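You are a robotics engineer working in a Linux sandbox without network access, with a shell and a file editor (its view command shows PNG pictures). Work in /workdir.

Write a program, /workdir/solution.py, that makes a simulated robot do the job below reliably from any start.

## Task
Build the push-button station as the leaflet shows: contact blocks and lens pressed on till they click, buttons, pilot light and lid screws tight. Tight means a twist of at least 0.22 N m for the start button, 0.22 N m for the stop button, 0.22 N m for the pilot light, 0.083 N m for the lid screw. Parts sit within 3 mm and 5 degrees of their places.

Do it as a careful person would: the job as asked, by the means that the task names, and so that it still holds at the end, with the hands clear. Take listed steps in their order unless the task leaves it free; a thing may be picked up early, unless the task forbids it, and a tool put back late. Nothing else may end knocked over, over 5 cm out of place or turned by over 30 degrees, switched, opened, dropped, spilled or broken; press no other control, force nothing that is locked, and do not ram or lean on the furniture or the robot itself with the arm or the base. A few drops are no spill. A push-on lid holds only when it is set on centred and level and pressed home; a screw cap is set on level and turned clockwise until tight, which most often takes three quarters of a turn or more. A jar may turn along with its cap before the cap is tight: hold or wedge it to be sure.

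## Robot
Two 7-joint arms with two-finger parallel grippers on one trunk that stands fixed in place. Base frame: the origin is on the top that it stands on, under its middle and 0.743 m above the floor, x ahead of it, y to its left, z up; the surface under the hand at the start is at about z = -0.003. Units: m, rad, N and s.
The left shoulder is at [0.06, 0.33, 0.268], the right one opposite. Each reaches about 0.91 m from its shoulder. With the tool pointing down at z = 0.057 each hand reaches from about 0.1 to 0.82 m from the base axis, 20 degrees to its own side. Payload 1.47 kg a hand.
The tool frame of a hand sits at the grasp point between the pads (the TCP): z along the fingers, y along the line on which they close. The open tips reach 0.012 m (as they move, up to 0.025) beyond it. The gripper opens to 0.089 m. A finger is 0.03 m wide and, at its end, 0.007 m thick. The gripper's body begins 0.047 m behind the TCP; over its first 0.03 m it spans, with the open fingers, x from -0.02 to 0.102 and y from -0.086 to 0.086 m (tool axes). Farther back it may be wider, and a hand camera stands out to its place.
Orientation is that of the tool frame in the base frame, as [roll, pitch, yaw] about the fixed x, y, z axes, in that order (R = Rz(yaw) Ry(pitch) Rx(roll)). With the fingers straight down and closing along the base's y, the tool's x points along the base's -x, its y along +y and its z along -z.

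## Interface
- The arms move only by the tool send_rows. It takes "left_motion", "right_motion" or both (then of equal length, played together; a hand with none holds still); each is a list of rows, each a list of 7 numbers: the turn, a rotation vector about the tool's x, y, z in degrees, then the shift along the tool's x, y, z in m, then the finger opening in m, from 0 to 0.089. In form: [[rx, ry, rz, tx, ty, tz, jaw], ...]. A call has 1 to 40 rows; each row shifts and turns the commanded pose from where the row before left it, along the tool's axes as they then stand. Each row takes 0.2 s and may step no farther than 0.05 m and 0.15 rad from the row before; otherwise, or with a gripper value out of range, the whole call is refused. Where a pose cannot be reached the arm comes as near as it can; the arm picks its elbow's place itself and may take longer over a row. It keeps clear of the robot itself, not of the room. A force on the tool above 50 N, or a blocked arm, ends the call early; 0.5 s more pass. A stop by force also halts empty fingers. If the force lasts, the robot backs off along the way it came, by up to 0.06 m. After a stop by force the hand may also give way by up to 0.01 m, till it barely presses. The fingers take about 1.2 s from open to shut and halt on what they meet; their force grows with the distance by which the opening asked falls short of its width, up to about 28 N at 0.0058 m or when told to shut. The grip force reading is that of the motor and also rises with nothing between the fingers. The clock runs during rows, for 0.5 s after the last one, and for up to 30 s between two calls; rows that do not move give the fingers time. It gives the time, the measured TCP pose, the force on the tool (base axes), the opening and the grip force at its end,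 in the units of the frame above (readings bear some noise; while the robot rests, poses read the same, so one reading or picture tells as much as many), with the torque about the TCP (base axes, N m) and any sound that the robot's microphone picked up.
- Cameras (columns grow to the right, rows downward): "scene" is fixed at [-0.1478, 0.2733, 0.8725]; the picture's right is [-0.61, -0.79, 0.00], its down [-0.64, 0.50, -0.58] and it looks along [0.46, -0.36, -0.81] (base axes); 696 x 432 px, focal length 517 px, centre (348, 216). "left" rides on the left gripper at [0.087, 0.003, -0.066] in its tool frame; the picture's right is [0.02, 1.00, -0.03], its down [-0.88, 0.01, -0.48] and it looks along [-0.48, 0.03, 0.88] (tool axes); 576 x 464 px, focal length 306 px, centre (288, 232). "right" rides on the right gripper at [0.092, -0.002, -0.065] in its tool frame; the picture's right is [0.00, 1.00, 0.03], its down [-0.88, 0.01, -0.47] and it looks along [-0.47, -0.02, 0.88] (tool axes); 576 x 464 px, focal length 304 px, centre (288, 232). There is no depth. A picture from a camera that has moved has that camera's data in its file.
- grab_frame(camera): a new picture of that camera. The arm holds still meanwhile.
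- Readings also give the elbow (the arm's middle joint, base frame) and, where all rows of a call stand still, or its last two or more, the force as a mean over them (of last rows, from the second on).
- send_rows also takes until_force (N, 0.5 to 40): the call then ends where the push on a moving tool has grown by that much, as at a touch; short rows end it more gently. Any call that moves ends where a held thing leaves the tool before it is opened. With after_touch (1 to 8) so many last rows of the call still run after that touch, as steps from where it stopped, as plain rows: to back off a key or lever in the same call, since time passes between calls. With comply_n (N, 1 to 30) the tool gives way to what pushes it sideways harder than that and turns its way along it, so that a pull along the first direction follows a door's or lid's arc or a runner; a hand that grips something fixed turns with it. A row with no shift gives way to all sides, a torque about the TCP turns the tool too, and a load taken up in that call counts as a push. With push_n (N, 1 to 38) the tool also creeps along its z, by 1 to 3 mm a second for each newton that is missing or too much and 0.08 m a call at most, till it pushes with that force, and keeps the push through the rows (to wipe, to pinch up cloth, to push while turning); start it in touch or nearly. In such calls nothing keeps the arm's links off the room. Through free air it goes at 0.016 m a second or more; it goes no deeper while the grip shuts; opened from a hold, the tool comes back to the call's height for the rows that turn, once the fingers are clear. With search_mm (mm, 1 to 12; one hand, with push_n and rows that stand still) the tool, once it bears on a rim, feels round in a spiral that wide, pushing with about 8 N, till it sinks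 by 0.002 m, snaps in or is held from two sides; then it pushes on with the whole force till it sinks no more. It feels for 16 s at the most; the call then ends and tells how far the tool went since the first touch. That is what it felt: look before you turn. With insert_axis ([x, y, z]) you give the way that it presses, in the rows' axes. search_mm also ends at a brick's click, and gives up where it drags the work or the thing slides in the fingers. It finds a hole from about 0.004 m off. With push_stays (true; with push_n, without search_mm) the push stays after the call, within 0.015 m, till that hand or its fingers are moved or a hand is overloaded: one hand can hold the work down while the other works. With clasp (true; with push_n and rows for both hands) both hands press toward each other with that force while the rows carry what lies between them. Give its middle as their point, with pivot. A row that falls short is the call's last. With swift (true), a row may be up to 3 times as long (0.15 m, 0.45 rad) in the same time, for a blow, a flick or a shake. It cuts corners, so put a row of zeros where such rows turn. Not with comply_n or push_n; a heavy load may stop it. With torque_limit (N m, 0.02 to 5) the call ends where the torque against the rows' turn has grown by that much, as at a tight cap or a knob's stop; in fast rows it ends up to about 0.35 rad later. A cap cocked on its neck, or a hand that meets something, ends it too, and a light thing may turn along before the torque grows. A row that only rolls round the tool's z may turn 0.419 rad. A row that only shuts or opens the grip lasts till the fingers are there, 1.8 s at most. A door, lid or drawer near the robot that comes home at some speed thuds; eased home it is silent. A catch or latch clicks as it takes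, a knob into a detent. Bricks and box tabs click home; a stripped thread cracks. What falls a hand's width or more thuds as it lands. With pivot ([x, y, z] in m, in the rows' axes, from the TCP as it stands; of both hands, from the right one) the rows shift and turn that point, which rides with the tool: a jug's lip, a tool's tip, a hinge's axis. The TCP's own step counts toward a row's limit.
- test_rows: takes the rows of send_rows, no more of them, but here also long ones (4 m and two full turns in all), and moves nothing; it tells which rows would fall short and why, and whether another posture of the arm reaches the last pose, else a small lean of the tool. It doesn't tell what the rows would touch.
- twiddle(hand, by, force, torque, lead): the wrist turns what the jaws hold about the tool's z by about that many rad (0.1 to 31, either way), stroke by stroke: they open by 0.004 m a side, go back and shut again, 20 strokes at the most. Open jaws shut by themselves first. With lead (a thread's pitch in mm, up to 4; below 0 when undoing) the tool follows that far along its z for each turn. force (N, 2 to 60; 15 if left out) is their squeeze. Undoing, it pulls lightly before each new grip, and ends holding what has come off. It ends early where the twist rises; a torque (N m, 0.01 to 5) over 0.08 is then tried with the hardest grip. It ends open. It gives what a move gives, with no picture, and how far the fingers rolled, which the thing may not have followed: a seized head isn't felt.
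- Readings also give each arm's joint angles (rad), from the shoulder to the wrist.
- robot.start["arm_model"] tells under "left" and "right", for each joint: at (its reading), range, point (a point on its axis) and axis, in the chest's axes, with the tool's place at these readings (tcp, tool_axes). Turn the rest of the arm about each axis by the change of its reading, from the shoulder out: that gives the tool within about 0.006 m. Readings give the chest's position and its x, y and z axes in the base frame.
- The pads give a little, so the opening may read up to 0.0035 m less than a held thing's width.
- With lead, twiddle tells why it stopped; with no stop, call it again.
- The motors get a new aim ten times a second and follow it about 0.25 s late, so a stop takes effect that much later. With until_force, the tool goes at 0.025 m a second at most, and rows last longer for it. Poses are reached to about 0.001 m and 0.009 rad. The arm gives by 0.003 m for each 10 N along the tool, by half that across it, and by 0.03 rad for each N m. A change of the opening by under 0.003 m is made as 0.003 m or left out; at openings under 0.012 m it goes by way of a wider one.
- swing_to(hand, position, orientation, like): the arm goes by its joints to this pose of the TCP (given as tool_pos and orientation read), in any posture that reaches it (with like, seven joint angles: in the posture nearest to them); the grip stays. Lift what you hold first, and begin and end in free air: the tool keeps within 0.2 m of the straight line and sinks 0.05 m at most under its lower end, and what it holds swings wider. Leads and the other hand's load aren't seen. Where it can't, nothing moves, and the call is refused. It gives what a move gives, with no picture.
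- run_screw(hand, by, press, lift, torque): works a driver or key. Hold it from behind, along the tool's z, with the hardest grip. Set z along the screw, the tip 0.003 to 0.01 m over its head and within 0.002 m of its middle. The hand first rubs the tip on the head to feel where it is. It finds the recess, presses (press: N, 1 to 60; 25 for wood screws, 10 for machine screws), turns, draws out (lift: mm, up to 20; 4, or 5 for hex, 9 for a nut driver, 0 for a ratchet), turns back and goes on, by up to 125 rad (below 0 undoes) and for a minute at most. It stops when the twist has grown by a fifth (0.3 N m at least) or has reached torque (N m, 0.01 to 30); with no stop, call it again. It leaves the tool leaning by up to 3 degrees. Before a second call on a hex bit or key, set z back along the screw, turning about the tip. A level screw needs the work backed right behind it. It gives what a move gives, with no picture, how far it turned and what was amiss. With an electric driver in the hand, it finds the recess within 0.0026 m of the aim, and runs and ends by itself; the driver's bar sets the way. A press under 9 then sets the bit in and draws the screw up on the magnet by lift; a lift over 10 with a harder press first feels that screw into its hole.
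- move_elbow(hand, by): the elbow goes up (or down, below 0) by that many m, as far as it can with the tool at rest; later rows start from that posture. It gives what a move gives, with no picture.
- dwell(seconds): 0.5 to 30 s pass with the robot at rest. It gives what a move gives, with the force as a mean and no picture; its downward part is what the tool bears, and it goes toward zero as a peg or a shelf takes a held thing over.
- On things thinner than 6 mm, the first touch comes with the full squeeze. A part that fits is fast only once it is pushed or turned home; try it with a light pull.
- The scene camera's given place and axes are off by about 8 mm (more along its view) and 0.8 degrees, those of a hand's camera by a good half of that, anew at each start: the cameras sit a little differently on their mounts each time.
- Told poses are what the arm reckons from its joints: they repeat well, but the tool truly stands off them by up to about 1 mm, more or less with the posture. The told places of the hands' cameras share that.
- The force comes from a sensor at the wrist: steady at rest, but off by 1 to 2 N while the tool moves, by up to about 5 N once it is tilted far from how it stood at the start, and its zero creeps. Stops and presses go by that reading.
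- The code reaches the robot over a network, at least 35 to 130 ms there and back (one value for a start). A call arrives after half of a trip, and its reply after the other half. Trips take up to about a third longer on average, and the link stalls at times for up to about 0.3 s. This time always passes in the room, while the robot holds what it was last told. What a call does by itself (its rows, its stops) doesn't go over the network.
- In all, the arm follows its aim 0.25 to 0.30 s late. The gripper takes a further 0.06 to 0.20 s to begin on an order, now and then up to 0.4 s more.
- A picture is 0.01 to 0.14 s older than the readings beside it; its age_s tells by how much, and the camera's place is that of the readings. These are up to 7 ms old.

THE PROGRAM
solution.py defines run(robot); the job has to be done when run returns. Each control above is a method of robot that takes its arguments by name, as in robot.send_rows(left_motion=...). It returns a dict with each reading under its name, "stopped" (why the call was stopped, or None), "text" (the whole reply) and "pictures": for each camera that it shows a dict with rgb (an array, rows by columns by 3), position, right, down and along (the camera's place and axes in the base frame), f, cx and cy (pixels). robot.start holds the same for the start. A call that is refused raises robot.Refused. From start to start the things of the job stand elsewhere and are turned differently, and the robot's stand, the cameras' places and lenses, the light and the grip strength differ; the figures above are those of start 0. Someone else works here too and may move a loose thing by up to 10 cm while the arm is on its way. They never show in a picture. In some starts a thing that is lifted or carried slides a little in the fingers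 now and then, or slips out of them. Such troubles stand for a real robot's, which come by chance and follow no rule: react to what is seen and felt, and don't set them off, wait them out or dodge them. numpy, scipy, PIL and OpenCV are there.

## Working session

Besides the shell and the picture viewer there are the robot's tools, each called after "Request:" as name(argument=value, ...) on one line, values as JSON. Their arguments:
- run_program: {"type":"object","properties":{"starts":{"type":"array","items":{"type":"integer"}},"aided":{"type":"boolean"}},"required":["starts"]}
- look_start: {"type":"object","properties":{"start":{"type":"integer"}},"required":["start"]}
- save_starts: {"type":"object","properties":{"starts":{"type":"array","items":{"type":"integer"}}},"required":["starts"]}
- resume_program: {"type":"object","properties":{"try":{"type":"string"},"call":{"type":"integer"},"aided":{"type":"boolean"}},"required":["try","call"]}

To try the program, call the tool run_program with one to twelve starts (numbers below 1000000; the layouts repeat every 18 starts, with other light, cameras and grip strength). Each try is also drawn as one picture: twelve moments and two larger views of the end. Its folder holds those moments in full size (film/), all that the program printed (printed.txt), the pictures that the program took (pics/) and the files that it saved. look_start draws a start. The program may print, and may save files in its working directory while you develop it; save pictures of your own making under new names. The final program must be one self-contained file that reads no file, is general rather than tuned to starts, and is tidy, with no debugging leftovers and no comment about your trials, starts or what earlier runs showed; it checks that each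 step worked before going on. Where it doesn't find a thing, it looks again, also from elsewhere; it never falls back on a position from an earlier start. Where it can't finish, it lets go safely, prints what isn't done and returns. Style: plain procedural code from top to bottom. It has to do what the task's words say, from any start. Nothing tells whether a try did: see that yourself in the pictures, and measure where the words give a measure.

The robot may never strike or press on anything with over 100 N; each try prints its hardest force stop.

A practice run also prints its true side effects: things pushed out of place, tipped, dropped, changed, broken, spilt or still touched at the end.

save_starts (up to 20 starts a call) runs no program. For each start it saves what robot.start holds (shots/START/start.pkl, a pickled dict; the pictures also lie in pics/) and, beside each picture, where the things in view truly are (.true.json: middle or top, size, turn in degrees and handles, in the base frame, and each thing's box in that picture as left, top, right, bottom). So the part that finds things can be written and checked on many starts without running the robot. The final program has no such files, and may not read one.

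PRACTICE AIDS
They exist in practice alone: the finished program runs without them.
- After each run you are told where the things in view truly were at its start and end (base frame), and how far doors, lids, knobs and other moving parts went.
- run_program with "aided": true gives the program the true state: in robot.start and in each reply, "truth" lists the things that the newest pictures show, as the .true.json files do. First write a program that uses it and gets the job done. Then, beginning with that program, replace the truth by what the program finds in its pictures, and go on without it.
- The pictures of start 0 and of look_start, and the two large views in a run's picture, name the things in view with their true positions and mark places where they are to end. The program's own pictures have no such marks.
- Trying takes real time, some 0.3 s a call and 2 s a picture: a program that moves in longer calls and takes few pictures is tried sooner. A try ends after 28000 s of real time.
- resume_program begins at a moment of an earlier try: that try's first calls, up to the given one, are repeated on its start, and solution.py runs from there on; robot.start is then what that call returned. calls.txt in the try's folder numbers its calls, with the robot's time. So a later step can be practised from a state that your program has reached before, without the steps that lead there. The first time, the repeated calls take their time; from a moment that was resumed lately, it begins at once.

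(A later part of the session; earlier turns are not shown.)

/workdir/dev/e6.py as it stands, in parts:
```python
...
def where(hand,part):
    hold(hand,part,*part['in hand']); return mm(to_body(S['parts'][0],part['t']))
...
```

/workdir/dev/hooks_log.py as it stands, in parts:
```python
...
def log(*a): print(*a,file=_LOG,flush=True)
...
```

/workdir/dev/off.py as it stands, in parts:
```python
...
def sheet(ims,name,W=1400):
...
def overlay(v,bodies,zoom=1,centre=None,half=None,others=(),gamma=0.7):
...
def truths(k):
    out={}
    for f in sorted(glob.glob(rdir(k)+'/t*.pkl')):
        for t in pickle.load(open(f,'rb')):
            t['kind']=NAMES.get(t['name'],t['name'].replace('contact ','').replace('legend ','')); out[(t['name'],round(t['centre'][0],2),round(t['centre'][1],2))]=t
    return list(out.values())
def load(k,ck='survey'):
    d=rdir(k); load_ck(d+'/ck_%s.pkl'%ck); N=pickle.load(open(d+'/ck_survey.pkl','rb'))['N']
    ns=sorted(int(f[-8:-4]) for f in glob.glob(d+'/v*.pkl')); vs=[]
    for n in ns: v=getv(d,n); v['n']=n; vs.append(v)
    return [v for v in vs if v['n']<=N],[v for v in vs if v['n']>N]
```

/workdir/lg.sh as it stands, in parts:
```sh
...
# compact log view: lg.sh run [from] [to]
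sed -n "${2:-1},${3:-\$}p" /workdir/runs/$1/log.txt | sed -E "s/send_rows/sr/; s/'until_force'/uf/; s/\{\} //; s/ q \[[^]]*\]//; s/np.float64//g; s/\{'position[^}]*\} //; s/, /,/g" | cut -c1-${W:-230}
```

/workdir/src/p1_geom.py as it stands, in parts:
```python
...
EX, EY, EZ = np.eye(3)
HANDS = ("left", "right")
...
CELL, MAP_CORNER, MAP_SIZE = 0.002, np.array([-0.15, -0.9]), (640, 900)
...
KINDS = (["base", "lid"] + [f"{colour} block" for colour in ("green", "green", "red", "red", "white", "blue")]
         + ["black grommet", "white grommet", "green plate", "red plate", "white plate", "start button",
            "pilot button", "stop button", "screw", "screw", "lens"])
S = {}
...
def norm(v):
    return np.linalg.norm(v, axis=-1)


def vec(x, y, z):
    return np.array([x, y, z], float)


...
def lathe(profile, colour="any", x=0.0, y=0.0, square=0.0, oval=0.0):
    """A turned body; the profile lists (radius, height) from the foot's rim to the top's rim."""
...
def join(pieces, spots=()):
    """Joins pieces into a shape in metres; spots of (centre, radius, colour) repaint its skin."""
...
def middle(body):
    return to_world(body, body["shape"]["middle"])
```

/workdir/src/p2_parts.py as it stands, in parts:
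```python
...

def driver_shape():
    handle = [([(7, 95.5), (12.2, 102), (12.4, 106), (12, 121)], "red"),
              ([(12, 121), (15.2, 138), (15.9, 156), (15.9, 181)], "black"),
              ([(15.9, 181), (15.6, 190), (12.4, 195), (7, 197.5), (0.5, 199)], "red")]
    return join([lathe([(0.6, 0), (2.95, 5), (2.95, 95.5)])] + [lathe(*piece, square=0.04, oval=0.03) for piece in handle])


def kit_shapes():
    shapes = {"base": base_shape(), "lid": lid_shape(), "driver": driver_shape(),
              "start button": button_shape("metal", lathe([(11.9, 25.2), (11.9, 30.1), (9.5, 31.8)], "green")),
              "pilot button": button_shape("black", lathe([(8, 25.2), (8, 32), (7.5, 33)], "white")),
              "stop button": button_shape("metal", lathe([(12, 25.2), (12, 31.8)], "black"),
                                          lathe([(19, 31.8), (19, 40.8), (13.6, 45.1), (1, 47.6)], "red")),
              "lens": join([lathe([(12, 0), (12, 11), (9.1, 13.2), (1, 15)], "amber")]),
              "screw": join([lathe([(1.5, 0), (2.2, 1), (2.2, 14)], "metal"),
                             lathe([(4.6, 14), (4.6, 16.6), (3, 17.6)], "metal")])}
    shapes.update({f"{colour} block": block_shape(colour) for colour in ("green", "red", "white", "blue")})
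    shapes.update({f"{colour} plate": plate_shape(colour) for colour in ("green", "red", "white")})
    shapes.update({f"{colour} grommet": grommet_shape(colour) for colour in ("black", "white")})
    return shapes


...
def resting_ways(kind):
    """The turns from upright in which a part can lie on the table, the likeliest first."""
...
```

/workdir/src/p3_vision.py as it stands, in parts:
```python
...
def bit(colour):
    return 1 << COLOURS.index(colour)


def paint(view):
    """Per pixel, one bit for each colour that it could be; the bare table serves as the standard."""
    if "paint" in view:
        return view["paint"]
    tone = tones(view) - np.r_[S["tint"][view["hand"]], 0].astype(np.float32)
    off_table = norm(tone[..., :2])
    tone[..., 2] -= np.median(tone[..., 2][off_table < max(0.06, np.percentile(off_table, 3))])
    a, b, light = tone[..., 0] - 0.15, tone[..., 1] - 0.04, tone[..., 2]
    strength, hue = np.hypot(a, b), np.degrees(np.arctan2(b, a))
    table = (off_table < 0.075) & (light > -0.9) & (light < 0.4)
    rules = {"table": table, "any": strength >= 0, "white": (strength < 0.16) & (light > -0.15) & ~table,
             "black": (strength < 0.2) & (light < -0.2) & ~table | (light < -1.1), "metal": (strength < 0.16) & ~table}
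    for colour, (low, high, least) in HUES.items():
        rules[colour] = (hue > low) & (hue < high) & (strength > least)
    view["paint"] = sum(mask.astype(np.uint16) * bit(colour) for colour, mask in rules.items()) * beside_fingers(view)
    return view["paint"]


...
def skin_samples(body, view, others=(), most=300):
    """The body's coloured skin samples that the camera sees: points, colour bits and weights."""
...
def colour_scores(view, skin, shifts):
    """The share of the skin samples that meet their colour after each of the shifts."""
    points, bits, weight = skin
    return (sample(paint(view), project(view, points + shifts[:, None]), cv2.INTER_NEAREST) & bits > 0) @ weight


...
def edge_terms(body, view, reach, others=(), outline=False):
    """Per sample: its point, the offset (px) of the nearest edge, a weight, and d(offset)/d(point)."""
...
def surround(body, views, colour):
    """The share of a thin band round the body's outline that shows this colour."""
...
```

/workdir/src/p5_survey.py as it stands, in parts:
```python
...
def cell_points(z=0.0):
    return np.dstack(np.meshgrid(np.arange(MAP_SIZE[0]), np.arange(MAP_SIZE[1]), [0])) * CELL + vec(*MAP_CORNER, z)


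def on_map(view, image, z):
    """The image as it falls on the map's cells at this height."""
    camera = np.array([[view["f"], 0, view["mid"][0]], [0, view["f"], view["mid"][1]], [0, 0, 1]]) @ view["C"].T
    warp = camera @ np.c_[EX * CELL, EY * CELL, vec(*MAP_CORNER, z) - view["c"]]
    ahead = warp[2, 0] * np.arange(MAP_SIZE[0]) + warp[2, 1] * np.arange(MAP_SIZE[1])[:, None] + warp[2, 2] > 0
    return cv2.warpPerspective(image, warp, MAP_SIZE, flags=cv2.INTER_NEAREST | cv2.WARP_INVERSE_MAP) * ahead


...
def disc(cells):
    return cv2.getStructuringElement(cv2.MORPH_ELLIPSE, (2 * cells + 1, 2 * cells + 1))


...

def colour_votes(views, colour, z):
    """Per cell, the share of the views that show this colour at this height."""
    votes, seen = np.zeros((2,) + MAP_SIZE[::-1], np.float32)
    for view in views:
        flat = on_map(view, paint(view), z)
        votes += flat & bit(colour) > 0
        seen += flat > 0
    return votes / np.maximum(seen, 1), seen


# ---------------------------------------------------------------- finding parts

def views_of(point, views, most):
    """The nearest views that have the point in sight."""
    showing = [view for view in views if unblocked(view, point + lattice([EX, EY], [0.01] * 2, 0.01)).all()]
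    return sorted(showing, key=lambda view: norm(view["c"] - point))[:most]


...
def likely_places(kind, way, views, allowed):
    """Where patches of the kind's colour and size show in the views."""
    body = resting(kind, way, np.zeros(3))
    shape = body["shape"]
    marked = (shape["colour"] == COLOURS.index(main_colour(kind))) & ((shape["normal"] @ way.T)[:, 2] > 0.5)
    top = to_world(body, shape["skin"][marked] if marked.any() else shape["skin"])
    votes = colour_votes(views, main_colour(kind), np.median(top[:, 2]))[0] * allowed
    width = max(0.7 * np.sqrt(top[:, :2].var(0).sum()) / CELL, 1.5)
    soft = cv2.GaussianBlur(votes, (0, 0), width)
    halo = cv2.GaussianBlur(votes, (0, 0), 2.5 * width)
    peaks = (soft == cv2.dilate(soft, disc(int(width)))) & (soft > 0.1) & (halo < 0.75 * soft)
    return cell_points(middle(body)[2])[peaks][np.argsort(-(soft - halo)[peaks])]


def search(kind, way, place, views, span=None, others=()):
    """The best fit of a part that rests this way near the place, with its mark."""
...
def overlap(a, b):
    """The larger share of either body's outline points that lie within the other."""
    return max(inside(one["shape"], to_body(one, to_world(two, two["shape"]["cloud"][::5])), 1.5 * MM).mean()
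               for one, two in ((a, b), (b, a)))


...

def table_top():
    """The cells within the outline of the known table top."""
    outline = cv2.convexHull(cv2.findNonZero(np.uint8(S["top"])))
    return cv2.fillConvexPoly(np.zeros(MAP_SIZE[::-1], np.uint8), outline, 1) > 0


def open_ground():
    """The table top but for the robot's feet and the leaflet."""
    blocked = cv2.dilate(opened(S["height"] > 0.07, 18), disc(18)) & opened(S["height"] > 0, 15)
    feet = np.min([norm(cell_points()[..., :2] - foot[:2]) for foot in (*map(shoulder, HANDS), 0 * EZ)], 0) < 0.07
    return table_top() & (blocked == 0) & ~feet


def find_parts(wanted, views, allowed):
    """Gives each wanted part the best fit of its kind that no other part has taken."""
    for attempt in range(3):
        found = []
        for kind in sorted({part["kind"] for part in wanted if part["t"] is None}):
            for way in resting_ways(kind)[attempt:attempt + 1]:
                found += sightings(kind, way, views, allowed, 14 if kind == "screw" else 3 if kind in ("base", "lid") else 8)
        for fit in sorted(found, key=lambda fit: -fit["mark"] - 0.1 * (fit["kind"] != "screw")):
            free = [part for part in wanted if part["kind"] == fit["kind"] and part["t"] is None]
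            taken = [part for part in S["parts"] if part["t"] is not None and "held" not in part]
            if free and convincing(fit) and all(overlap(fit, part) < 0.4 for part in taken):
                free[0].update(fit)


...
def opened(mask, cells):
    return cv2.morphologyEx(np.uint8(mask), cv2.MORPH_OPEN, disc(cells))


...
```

View /workdir/v/a.png

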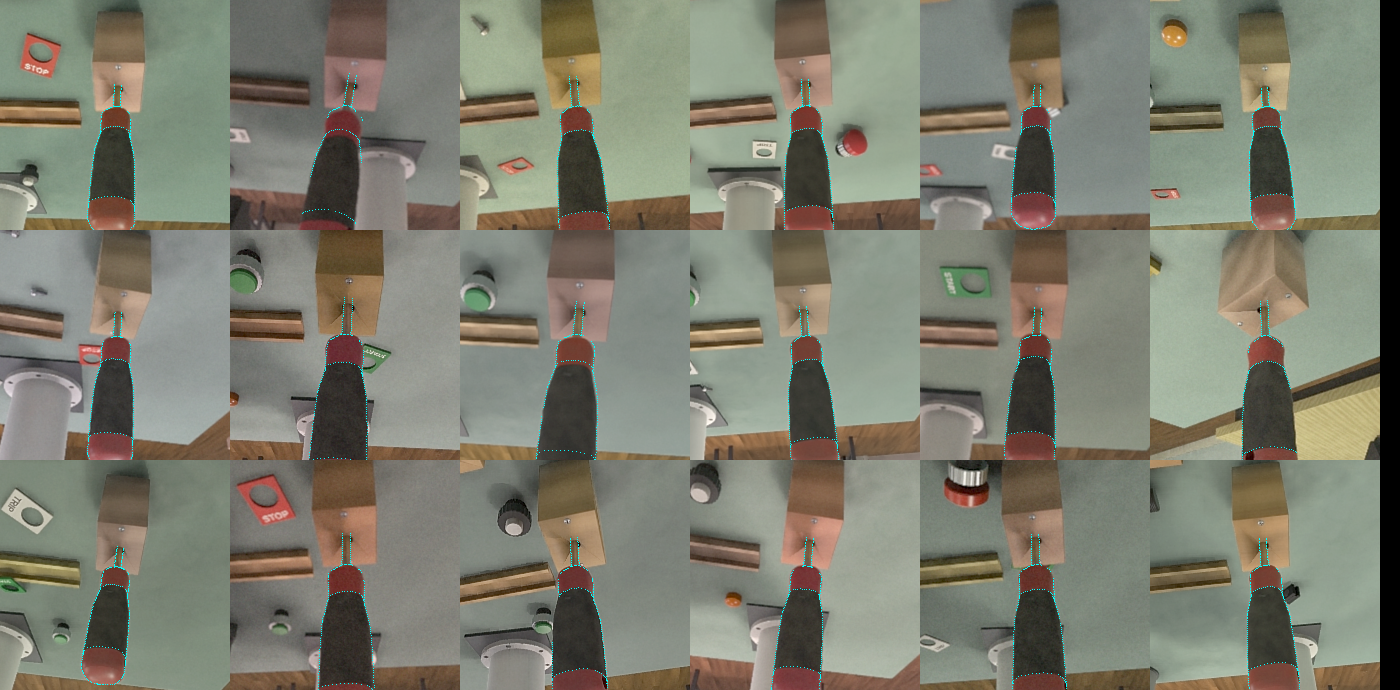

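```bash
cd /workdir && export OMP_NUM_THREADS=1 OPENBLAS_NUM_THREADS=1; python - <<'E'
p='src/p2_parts.py'; s=open(p).read()
old=s[s.index('def driver_shape'):s.index('def kit_shapes')]
s=s.replace(old,'''def driver_shape():
    handle = [([(7.2, 99.8), (12.5, 106.5), (12.7, 110.6), (12.3, 126)], "red"),
              ([(12.3, 126), (15.6, 143.4), (16.3, 161.8), (16.3, 187.4)], "black"),
              ([(16.3, 187.4), (16, 196.6), (12.7, 201.7), (7.2, 204), (0.5, 205)], "red")]
    return join([lathe([(0.6, 0), (3, 6), (3, 99.8)])] + [lathe(*piece, square=0.04, oval=0.03) for piece in handle])


''')
open(p,'w').write(s)
p='src/p3_vision.py'; s=open(p).read()
s=s.replace('''    rules = {"table": table, "any": strength >= 0, "white": (strength < 0.16) & (light > -0.15) & ~table,
             "black": (strength < 0.2) & (light < -0.2) & ~table | (light < -1.1), "metal": (strength < 0.16) & ~table}''','''    grey = view["soft"].mean(2)
    speck = np.abs(np.log((grey + 6) / (cv2.medianBlur(np.uint8(grey), 21) + 6.5))) > 0.11
    rules = {"table": table, "any": strength >= 0, "white": (strength < 0.16) & (light > -0.15) & ~table,
             "black": (strength < 0.2) & (light < -0.2) & ~table | (light < -1.1),
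             "metal": np.where(table, speck, strength < 0.2)}''')
open(p,'w').write(s)
p='src/p5_survey.py'; s=open(p).read()
s=s.replace("np.argsort(-(soft - halo)[peaks])","np.argsort(-(soft - 1.7 * halo)[peaks])")
open(p,'w').write(s)
E
cat > dev/t18.py <<'E'
exec(open('/workdir/dev/off.py').read())
out={}
for k in eval(sys.argv[1]):
    vs,cl=load(k); T=truths(k); og=open_ground(); out[k]=[]
    for kind in sorted(set(KINDS)-{'base','lid'}):
        way=resting_ways(kind)[0]
        for i,place in enumerate(likely_places(kind,way,vs,og)[:12 if kind=='screw' else 6]):
            near=views_of(place,vs,3)
            if not near: continue
            f=search(kind,way,place,near); m=middle(f)
            t=min(T,key=lambda t:norm((m-t['centre'])[:2])); e=norm((m-t['centre'])[:2])
            out[k].append((kind,i,m,f['mark'],surround(f,near,'table'),t['kind'] if e<0.025 else 'big' if max(overlap(f,p) for p in S['parts'][:2])>0.3 else '-',e))
pickle.dump(out,open('dev/cand%s.pkl'%sys.argv[2],'wb'))
E
(python dev/t18.py 'range(9)' a & python dev/t18.py 'range(9,18)' b; wait); cat > dev/t19.py <<'E'
import pickle,numpy as np
C={**pickle.load(open('dev/canda.pkl','rb')),**pickle.load(open('dev/candb.pkl','rb'))}
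for k in C: print(k,' '.join('#%d(%.0f,%.0f)%.2f/%.2f%s'%(c[1],*c[2][:2]*1000,c[3],c[4],c[5][:5]) for c in C[k] if c[0]=='screw' and c[4]>0.72))
for kind in sorted({c[0] for c in C[0]}-{'screw'}):
    A=[(k,)+c for k in C for c in C[k] if c[0]==kind]; r=lambda c:c[4]*(0.2+0.8*c[5])
    tr=sorted([c for c in A if c[6]==kind and c[7]<0.004],key=r); fa=sorted([c for c in A if c[6]=='-'],key=r)[::-1]; ot=sorted([c for c in A if c[6] not in('-',kind)],key=r)[::-1]
    f=lambda L:' '.join('%d:%.2f/%.2f'%(c[0],c[4],c[5]) for c in L)
    print(kind,len({c[0] for c in tr}),'rank',max(c[2] for c in tr),'T',f(tr[:3]),'| F',f(fa[:3]),'| O',f(ot[:2]))
E
python dev/t19.py
```

```text
0 #0(479,-72)0.47/1.00- #1(464,-304)0.35/0.99-
1 #1(364,-101)0.35/0.99- #2(347,-143)0.29/1.00- #7(532,-459)0.00/1.00-
2 #0(379,-455)0.54/1.00- #3(384,-103)0.41/1.00screw #4(380,-456)0.47/1.00-
3 #0(534,-297)0.46/1.00- #2(369,-274)0.51/1.00-
4 #0(529,-250)0.42/1.00- #1(270,-254)0.23/1.00- #2(273,-253)0.29/1.00-
5 #0(343,-421)0.41/1.00- #1(343,-421)0.38/1.00- #5(484,-253)0.44/0.99-
6 #3(272,-351)0.37/1.00- #4(339,-335)0.42/1.00-
7 #0(352,-49)0.43/1.00- #1(360,-194)0.51/1.00-
8 #1(143,-576)0.37/1.00- #2(410,-320)0.29/1.00-
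9 #2(382,-263)0.53/1.00-
10 #3(513,-332)0.33/1.00- #4(465,-248)0.35/1.00- #9(-16,66)0.00/0.79-
11 #0(702,-321)0.52/1.00- #1(633,-110)0.48/1.00-
12 #3(188,-347)0.46/1.00- #10(90,446)0.00/1.00-
13 #0(319,-331)0.38/1.00- #1(645,-229)0.49/1.00- #3(41,492)0.00/1.00-
14 #1(312,-276)0.48/1.00- #2(189,-211)0.43/1.00-
15 #0(158,-71)0.52/1.00- #1(463,-81)0.32/0.87-
16 #0(381,-206)0.35/1.00- #2(437,-72)0.37/1.00-
17 #0(546,-168)0.45/1.00- #1(344,-314)0.49/0.85-
black grommet 18 rank 1 T 8:0.32/0.72 1:0.30/1.00 6:0.43/1.00 | F 7:0.29/0.54 12:0.38/0.36 3:0.22/0.59 | O 6:0.32/0.51 0:0.25/0.61
blue block 18 rank 0 T 10:0.44/0.82 8:0.51/0.91 1:0.51/1.00 | F  | O 
green block 18 rank 1 T 10:0.37/0.94 11:0.44/0.87 13:0.45/0.88 | F  | O 5:0.31/0.73 16:0.28/0.77
green plate 18 rank 3 T 13:0.22/1.00 17:0.36/0.80 12:0.48/0.57 | F 0:0.07/0.87 | O 14:0.20/1.00 9:0.20/0.97
lens 11 rank 0 T 13:0.64/0.22 14:0.51/1.00 10:0.54/1.00 | F 4:0.83/1.00 7:0.75/1.00 16:0.72/1.00 | O 10:0.11/0.00 10:0.06/0.20
pilot button 15 rank 5 T 8:0.37/1.00 3:0.50/0.73 10:0.53/1.00 | F 8:0.15/0.41 1:0.14/0.42 13:0.12/0.55 | O 7:0.28/0.62 11:0.26/0.68
red block 18 rank 2 T 10:0.42/0.96 8:0.42/1.00 16:0.55/0.77 | F 11:0.21/0.88 17:0.24/0.45 1:0.23/0.37 | O 16:0.29/0.77 5:0.25/0.89
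red plate 18 rank 3 T 10:0.51/0.99 12:0.64/0.87 1:0.58/1.00 | F 11:0.14/0.87 10:0.10/0.72 15:0.11/0.63 | O 14:0.18/0.98 2:0.17/0.99
start button 18 rank 0 T 1:0.26/0.99 4:0.33/1.00 6:0.38/1.00 | F 14:0.08/0.85 12:0.07/0.41 11:0.05/0.66 | O 3:0.15/0.76 12:0.16/0.66
stop button 18 rank 1 T 7:0.47/0.65 4:0.40/0.84 8:0.39/0.99 | F 11:0.27/0.26 7:0.19/0.44 17:0.13/0.53 | O 10:0.17/1.00 4:0.14/0.86
white block 18 rank 0 T 14:0.47/0.75 8:0.45/1.00 2:0.47/1.00 | F 12:0.39/0.59 2:0.32/0.69 4:0.31/0.66 | O 9:0.31/0.84 3:0.30/0.86
white grommet 16 rank 0 T 15:0.23/0.91 17:0.29/0.69 6:0.26/1.00 | F 6:0.42/0.55 5:0.37/0.55 0:0.33/0.56 | O 14:0.32/0.51 17:0.25/0.60
white plate 17 rank 3 T 8:0.49/1.00 15:0.64/0.82 1:0.55/1.00 | F 8:0.25/0.57 5:0.24/0.59 9:0.21/0.57 | O 12:0.20/1.00 3:0.19/1.00
```

```bash
cd /workdir && export OMP_NUM_THREADS=1 OPENBLAS_NUM_THREADS=1; cat > dev/t20.py <<'E'
exec(open('/workdir/dev/off.py').read())
ims=[]
def ortho(vs,z=0.003):
    st=np.stack([np.where((on_map(v,paint(v),S['table']+z)>0)[...,None]&(norm(cell_points()-v['c'])<0.56)[...,None],np.dstack([on_map(v,v['rgb'][...,c].copy(),S['table']+z) for c in range(3)]),np.nan)[100:520,75:420].astype(np.float32) for v in vs])
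    return np.uint8(255*(np.nan_to_num(np.nanmedian(st,0))/255)**0.7)
for k in (9,12):
    vs,cl=load(k); im=ortho(vs); og=open_ground()[100:520,75:420]; im[~og,0]//=2; ims.append(cv2.resize(im,None,fx=2,fy=2,interpolation=cv2.INTER_CUBIC))
for v in views_of(vec(.433,-.512,0),vs,4): ims.append(overlay(v,[],3,vec(.433,-.512,0),25))
for k in (15,17,6):
    vs,cl=load(k); c=np.array([t for t in truths(k) if t['kind']=='white grommet'][0]['centre']); near=views_of(c,vs,3); f=search('white grommet',np.eye(3),c,near)
    print([(round(edge_terms(f,v,3)[2].mean(),2),round(colour_scores(v,skin_samples(f,v),np.zeros((1,3)))[0],2)) for v in near])
    ims.append(overlay(near[0],[f],3,c,25))
sheet(ims,'a',1400)
E
python dev/t20.py 2>/dev/null | sed 's/np.float64//g'
```

```text
[((0.42), (0.65)), ((0.5), (0.32)), ((0.41), (0.69))]
[((0.46), (0.37)), ((0.56), (0.35)), ((0.58), (1.0))]
[((0.65), (0.81)), ((0.65), (0.29)), ((0.67), (0.14))]
```

View /workdir/v/a.png

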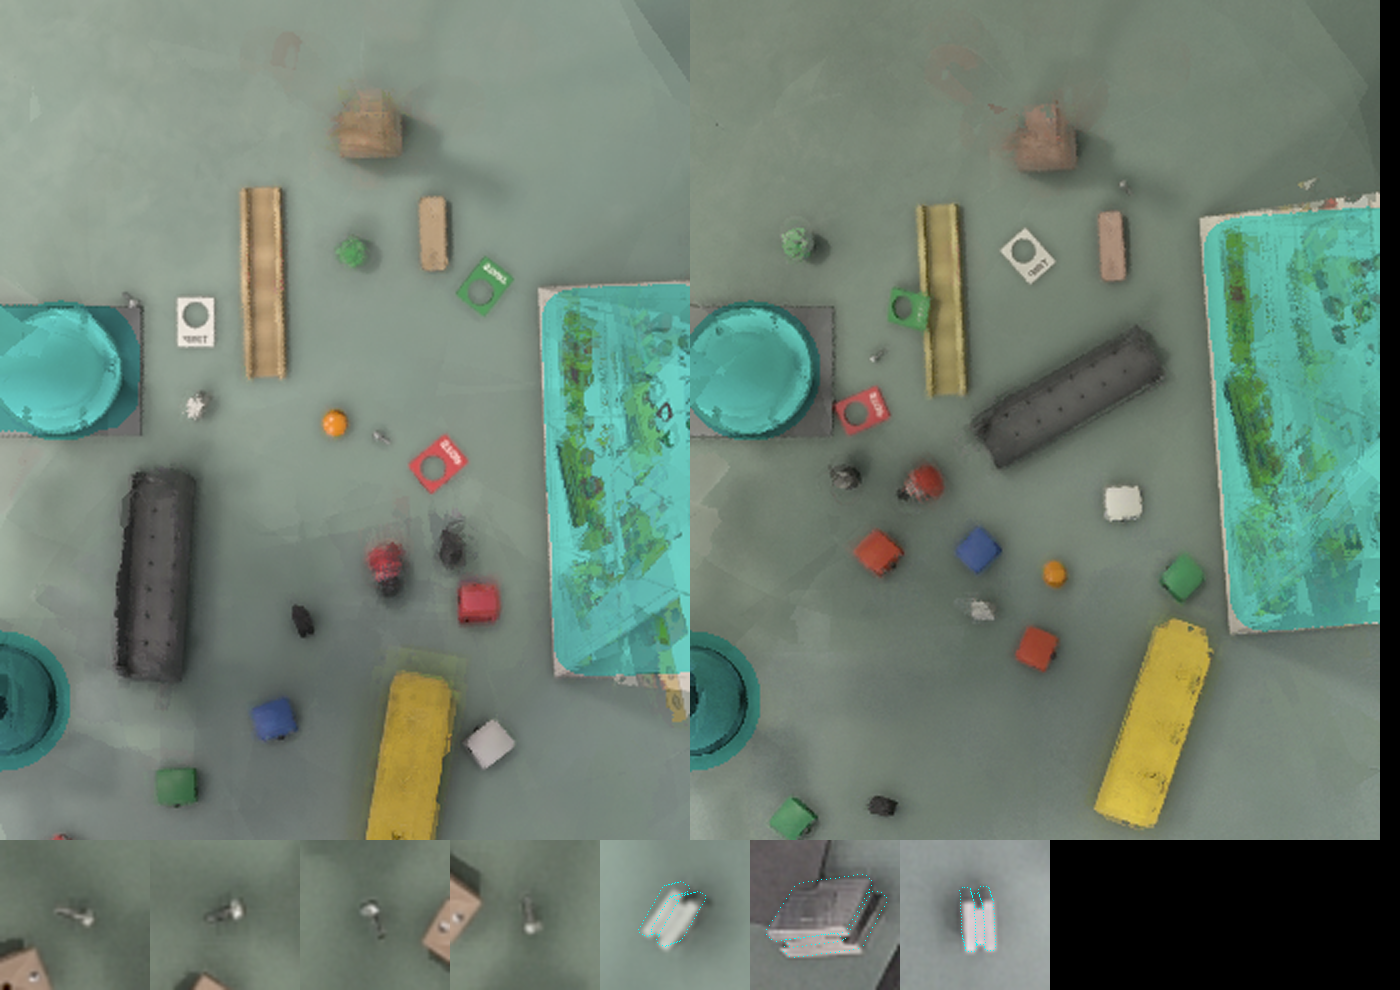

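```bash
cd /workdir && export OMP_NUM_THREADS=1 OPENBLAS_NUM_THREADS=1; python - <<'E'
p='src/p3_vision.py'; s=open(p).read()
s=s.replace('"white": (strength < 0.16) & (light > -0.15) & ~table,','"white": (strength < 0.19) & (light > -0.55) & ~table,')
open(p,'w').write(s)
p='src/p5_survey.py'; s=open(p).read()
old=s[s.index('def colour_votes'):s.index('# ---------------------------------------------------------------- finding parts')]
s=s.replace(old,'''def colour_votes(views, colour, z):
    """Per cell, the share of the views that show this colour at this height; near views count more."""
    votes, seen = np.zeros((2,) + MAP_SIZE[::-1], np.float32)
    for view in views:
        x, y = (np.float32(MAP_CORNER[k] + CELL * np.arange(MAP_SIZE[k]) - view["c"][k]) for k in (0, 1))
        weight = np.maximum(x ** 2 + y[:, None] ** 2 + np.float32(view["c"][2] ** 2), 0.14) ** -2
        flat = on_map(view, paint(view), z)
        votes += weight * (flat & bit(colour) > 0)
        seen += weight * (flat > 0)
    return votes / np.maximum(seen, 1e-6)


''')
s=s.replace("np.median(top[:, 2]))[0] * allowed\n","""np.median(top[:, 2])) * allowed
    if kind == "screw":
        votes *= cv2.dilate(opened(S["height"] > 0, 4), disc(1)) == 0
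""")
old=s[s.index('def table_top'):s.index('def find_parts')]
s=s.replace(old,'''def filled(mask):
    """The cells within the outline of the mask."""
    cells = np.zeros(MAP_SIZE[::-1], np.uint8)
    return cv2.fillConvexPoly(cells, cv2.convexHull(cv2.findNonZero(np.uint8(mask))), 1) if mask.any() else cells


def table_top():
    return filled(S["top"]) > 0


def open_ground():
    """The table top within reach, but for the robot's feet and the leaflet."""
    points, covered = cell_points()[..., :2], (S["height"] > 0) & table_top()
    leaflet = opened(covered & (points @ S["wall"][0][:2] > S["wall"][1] - 0.3), 35)
    leaflet = cv2.dilate(cv2.dilate(leaflet, disc(17)) & opened(covered, 12), disc(1))
    distances = [norm(points - foot[:2]) for foot in (*map(shoulder, HANDS), 0 * EZ)]
    return (cv2.erode(filled(S["top"]), disc(8)) > leaflet) & (np.min(distances, 0) > 0.065) & (np.min(distances, 0) < 0.88)


''')
open(p,'w').write(s)
E
time (python dev/t18.py 'range(9)' a & python dev/t18.py 'range(9,18)' b; wait); sed -i 's/r=lambda c:c\[4\]\*(0.2+0.8\*c\[5\])/r=lambda c:c[4]*(0.2+0.8*c[5]**2)/; s/c\[4\]>0.72/c[4]>0.5 and c[3]>0.2/' dev/t19.py; python dev/t19.py
```

```text
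0 #1(479,-72)0.47/1.00- #4(464,-304)0.35/0.99- #5(-20,-268)0.42/0.59- #6(483,-430)0.30/0.67- #7(133,267)0.35/0.60- #9(561,-422)0.39/0.51- #10(139,-273)0.33/0.60-
1 #1(-22,-268)0.29/0.67- #2(364,-101)0.35/0.99- #3(347,-143)0.29/1.00- #4(131,390)0.32/0.61- #5(138,-275)0.22/0.71-
2 #1(381,-456)0.48/1.00- #2(384,-104)0.41/1.00screw #3(385,-103)0.39/0.99screw #4(-19,266)0.33/0.67- #5(138,-384)0.29/0.60- #6(334,270)0.31/0.68lens #8(672,85)0.35/0.65- #9(330,262)0.26/0.71lens #10(138,-384)0.29/0.60-
3 #1(534,-297)0.46/1.00- #2(369,-274)0.51/1.00- #3(369,-274)0.54/1.00- #4(261,-500)0.27/0.74- #5(335,327)0.36/0.50white #6(338,326)0.34/0.71white #7(340,330)0.34/0.59white #8(310,-260)0.24/0.51-
4 #0(529,-250)0.42/1.00- #1(270,-254)0.23/1.00- #2(273,-253)0.29/1.00- #10(141,352)0.40/0.52- #11(142,385)0.57/0.67-
5 #0(343,-421)0.38/1.00- #3(138,-385)0.32/0.62- #6(133,-267)0.33/0.64- #7(133,-267)0.33/0.64- #10(484,-250)0.43/0.99- #11(294,-421)0.29/0.59-
6 #1(270,-352)0.35/1.00- #2(339,-335)0.42/1.00- #4(133,-268)0.31/0.63- #5(355,14)0.22/0.64big #6(406,-360)0.22/0.53- #7(135,266)0.33/0.64- #10(248,-296)0.22/0.50- #11(565,138)0.34/0.53-
7 #0(352,-49)0.43/1.00- #1(360,-194)0.51/1.00- #2(137,-385)0.41/0.64- #4(140,385)0.36/0.68- #5(139,-273)0.39/0.63- #7(140,274)0.34/0.68- #8(332,-239)0.27/0.51- #11(332,-124)0.23/0.54-
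8 #0(143,-576)0.37/1.00- #1(138,-387)0.29/0.65- #2(138,273)0.33/0.64- #3(411,-321)0.29/1.00- #7(92,-174)0.30/0.53red b #9(137,-277)0.26/0.58-
9 #1(382,-263)0.53/1.00- #4(128,-402)0.58/0.70- #6(129,-403)0.57/0.74- #8(71,139)0.42/0.58red b #9(140,273)0.33/0.61- #10(140,272)0.33/0.62- #11(449,-437)0.38/0.69-
10 #0(514,-333)0.32/1.00- #1(465,-249)0.33/1.00- #3(555,-293)0.32/0.55- #5(277,-101)0.25/0.50white #7(206,-208)0.24/0.67lens #8(262,-126)0.22/0.54white #9(140,-275)0.34/0.62- #10(206,-208)0.24/0.67lens
11 #0(702,-321)0.52/1.00- #2(633,-110)0.48/1.00- #3(139,-385)0.37/0.61- #6(-21,267)0.35/0.57- #9(703,-111)0.42/0.55-
12 #0(-19,264)0.37/0.62- #1(-20,267)0.37/0.59- #2(188,-347)0.46/1.00- #6(465,-346)0.25/0.54- #9(140,272)0.37/0.67- #10(386,-563)0.34/0.55-
13 #0(319,-331)0.38/1.00- #1(645,-229)0.50/1.00- #3(143,382)0.30/0.61- #7(143,384)0.30/0.63- #10(138,273)0.26/0.66-
14 #1(312,-276)0.48/1.00- #2(189,-211)0.43/1.00- #5(143,-385)0.32/0.63- #6(140,-275)0.29/0.65- #9(134,266)0.24/0.62-
15 #1(463,-81)0.32/0.87- #2(138,386)0.36/0.58- #3(137,-384)0.33/0.63- #4(158,-71)0.52/1.00- #5(370,383)0.28/0.58red b #6(360,377)0.24/0.57red b
16 #0(381,-206)0.35/1.00- #3(437,-72)0.37/1.00- #4(139,-383)0.37/0.66- #5(320,-56)0.33/0.59big #6(304,129)0.31/0.59big #7(470,-215)0.28/0.59- #8(305,129)0.30/0.59big
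17 #0(546,-168)0.45/1.00- #1(546,-167)0.45/1.00- #2(344,-314)0.49/0.85- #3(140,-383)0.44/0.70- #5(-19,-266)0.42/0.70- #11(139,385)0.34/0.58-
black grommet 18 rank 1 T 8:0.32/0.72 1:0.30/1.00 3:0.52/0.82 | F 17:0.23/0.58 14:0.22/0.58 16:0.42/0.14 | O 12:0.20/0.86 14:0.22/0.73
blue block 18 rank 0 T 10:0.43/0.81 8:0.51/0.91 16:0.57/1.00 | F  | O 
green block 18 rank 2 T 10:0.37/0.94 11:0.44/0.87 13:0.45/0.88 | F 1:0.03/0.82 | O 5:0.31/0.73 16:0.28/0.77
green plate 18 rank 3 T 12:0.48/0.57 13:0.22/1.00 17:0.37/0.80 | F  | O 14:0.20/1.00 9:0.20/0.97
lens 11 rank 0 T 13:0.64/0.22 14:0.52/1.00 10:0.54/1.00 | F 4:0.83/1.00 7:0.75/1.00 16:0.72/1.00 | O 0:0.13/0.05 15:0.12/0.00
pilot button 4 rank 4 T 17:0.73/0.96 6:0.72/1.00 7:0.74/1.00 | F 13:0.16/0.54 12:0.23/0.20 3:0.16/0.37 | O 2:0.23/0.69
red block 18 rank 2 T 16:0.55/0.77 10:0.42/0.96 8:0.42/1.00 | F 17:0.23/0.47 15:0.15/0.65 1:0.23/0.37 | O 13:0.32/0.81 5:0.25/0.89
red plate 18 rank 4 T 15:0.68/0.82 10:0.51/0.99 12:0.64/0.87 | F 17:0.15/0.60 8:0.12/0.69 14:0.09/0.81 | O 10:0.18/0.99 14:0.18/0.98
start button 18 rank 0 T 1:0.26/0.99 4:0.31/1.00 6:0.38/1.00 | F 2:0.09/0.84 14:0.08/0.84 5:0.07/0.86 | O 3:0.15/0.76 12:0.16/0.66
stop button 18 rank 1 T 7:0.47/0.65 16:0.56/0.65 4:0.40/0.84 | F 17:0.19/0.53 4:0.11/0.83 15:0.13/0.51 | O 10:0.17/1.00 4:0.14/0.97
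white block 18 rank 1 T 14:0.49/0.75 1:0.58/0.85 8:0.46/1.00 | F 2:0.34/0.69 17:0.35/0.59 8:0.36/0.57 | O 3:0.30/0.86 11:0.28/0.89
white grommet 16 rank 1 T 8:0.32/0.88 15:0.34/0.91 6:0.34/1.00 | F 16:0.35/0.54 0:0.33/0.56 12:0.33/0.55 | O 14:0.36/0.57 12:0.33/0.61
white plate 17 rank 5 T 15:0.64/0.82 2:0.81/0.70 8:0.49/1.00 | F 5:0.25/0.59 17:0.24/0.59 8:0.25/0.56 | O 12:0.21/1.00 3:0.19/1.00
real	3m2.408s
user	5m56.415s
sys	0m1.049s
```

```bash
cd /workdir && ls && wc -l src/* dev/*.py
```

```text
dev
lg.sh
lq.sh
mk.sh
old
pics
runs
shots
solution.py
src
start0
v
   188 src/p1_geom.py
   106 src/p2_parts.py
   268 src/p3_vision.py
   280 src/p4_motion.py
   352 src/p5_survey.py
   226 src/p6_handle.py
    16 dev/c1.py
    22 dev/c2.py
    34 dev/c3.py
    20 dev/c4.py
    18 dev/c5.py
    45 dev/c6.py
    26 dev/c7.py
    17 dev/e1.py
    11 dev/e2.py
    33 dev/e3.py
    13 dev/e4.py
    33 dev/e5.py
    42 dev/e6.py
    12 dev/e7.py
     8 dev/e8.py
     6 dev/e9.py
    42 dev/hooks0.py
    41 dev/hooks_log.py
    57 dev/kin0.py
    53 dev/lib0.py
    16 dev/mont.py
    21 dev/o1.py
    14 dev/o2.py
    32 dev/o3.py
    14 dev/o4.py
    45 dev/o5.py
    23 dev/o6.py
    13 dev/o7.py
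    24 dev/o8.py
    55 dev/off.py
   132 dev/p1_geom.py
   194 dev/p3_vision.py
    12 dev/t1.py
     8 dev/t10.py
    14 dev/t11.py
    19 dev/t12.py
    22 dev/t13.py
    13 dev/t14.py
    30 dev/t15.py
    12 dev/t16.py
    19 dev/t17.py
    13 dev/t18.py
     8 dev/t19.py
    29 dev/t2.py
    13 dev/t20.py
    28 dev/t3.py
    19 dev/t4.py
    11 dev/t5.py
     9 dev/t6.py
    13 dev/t7.py
    16 dev/t8.py
    22 dev/t9.py
   184 dev/vis_dev.py
    12 dev/vw.py
    43 dev/x.py
  3121 total
```

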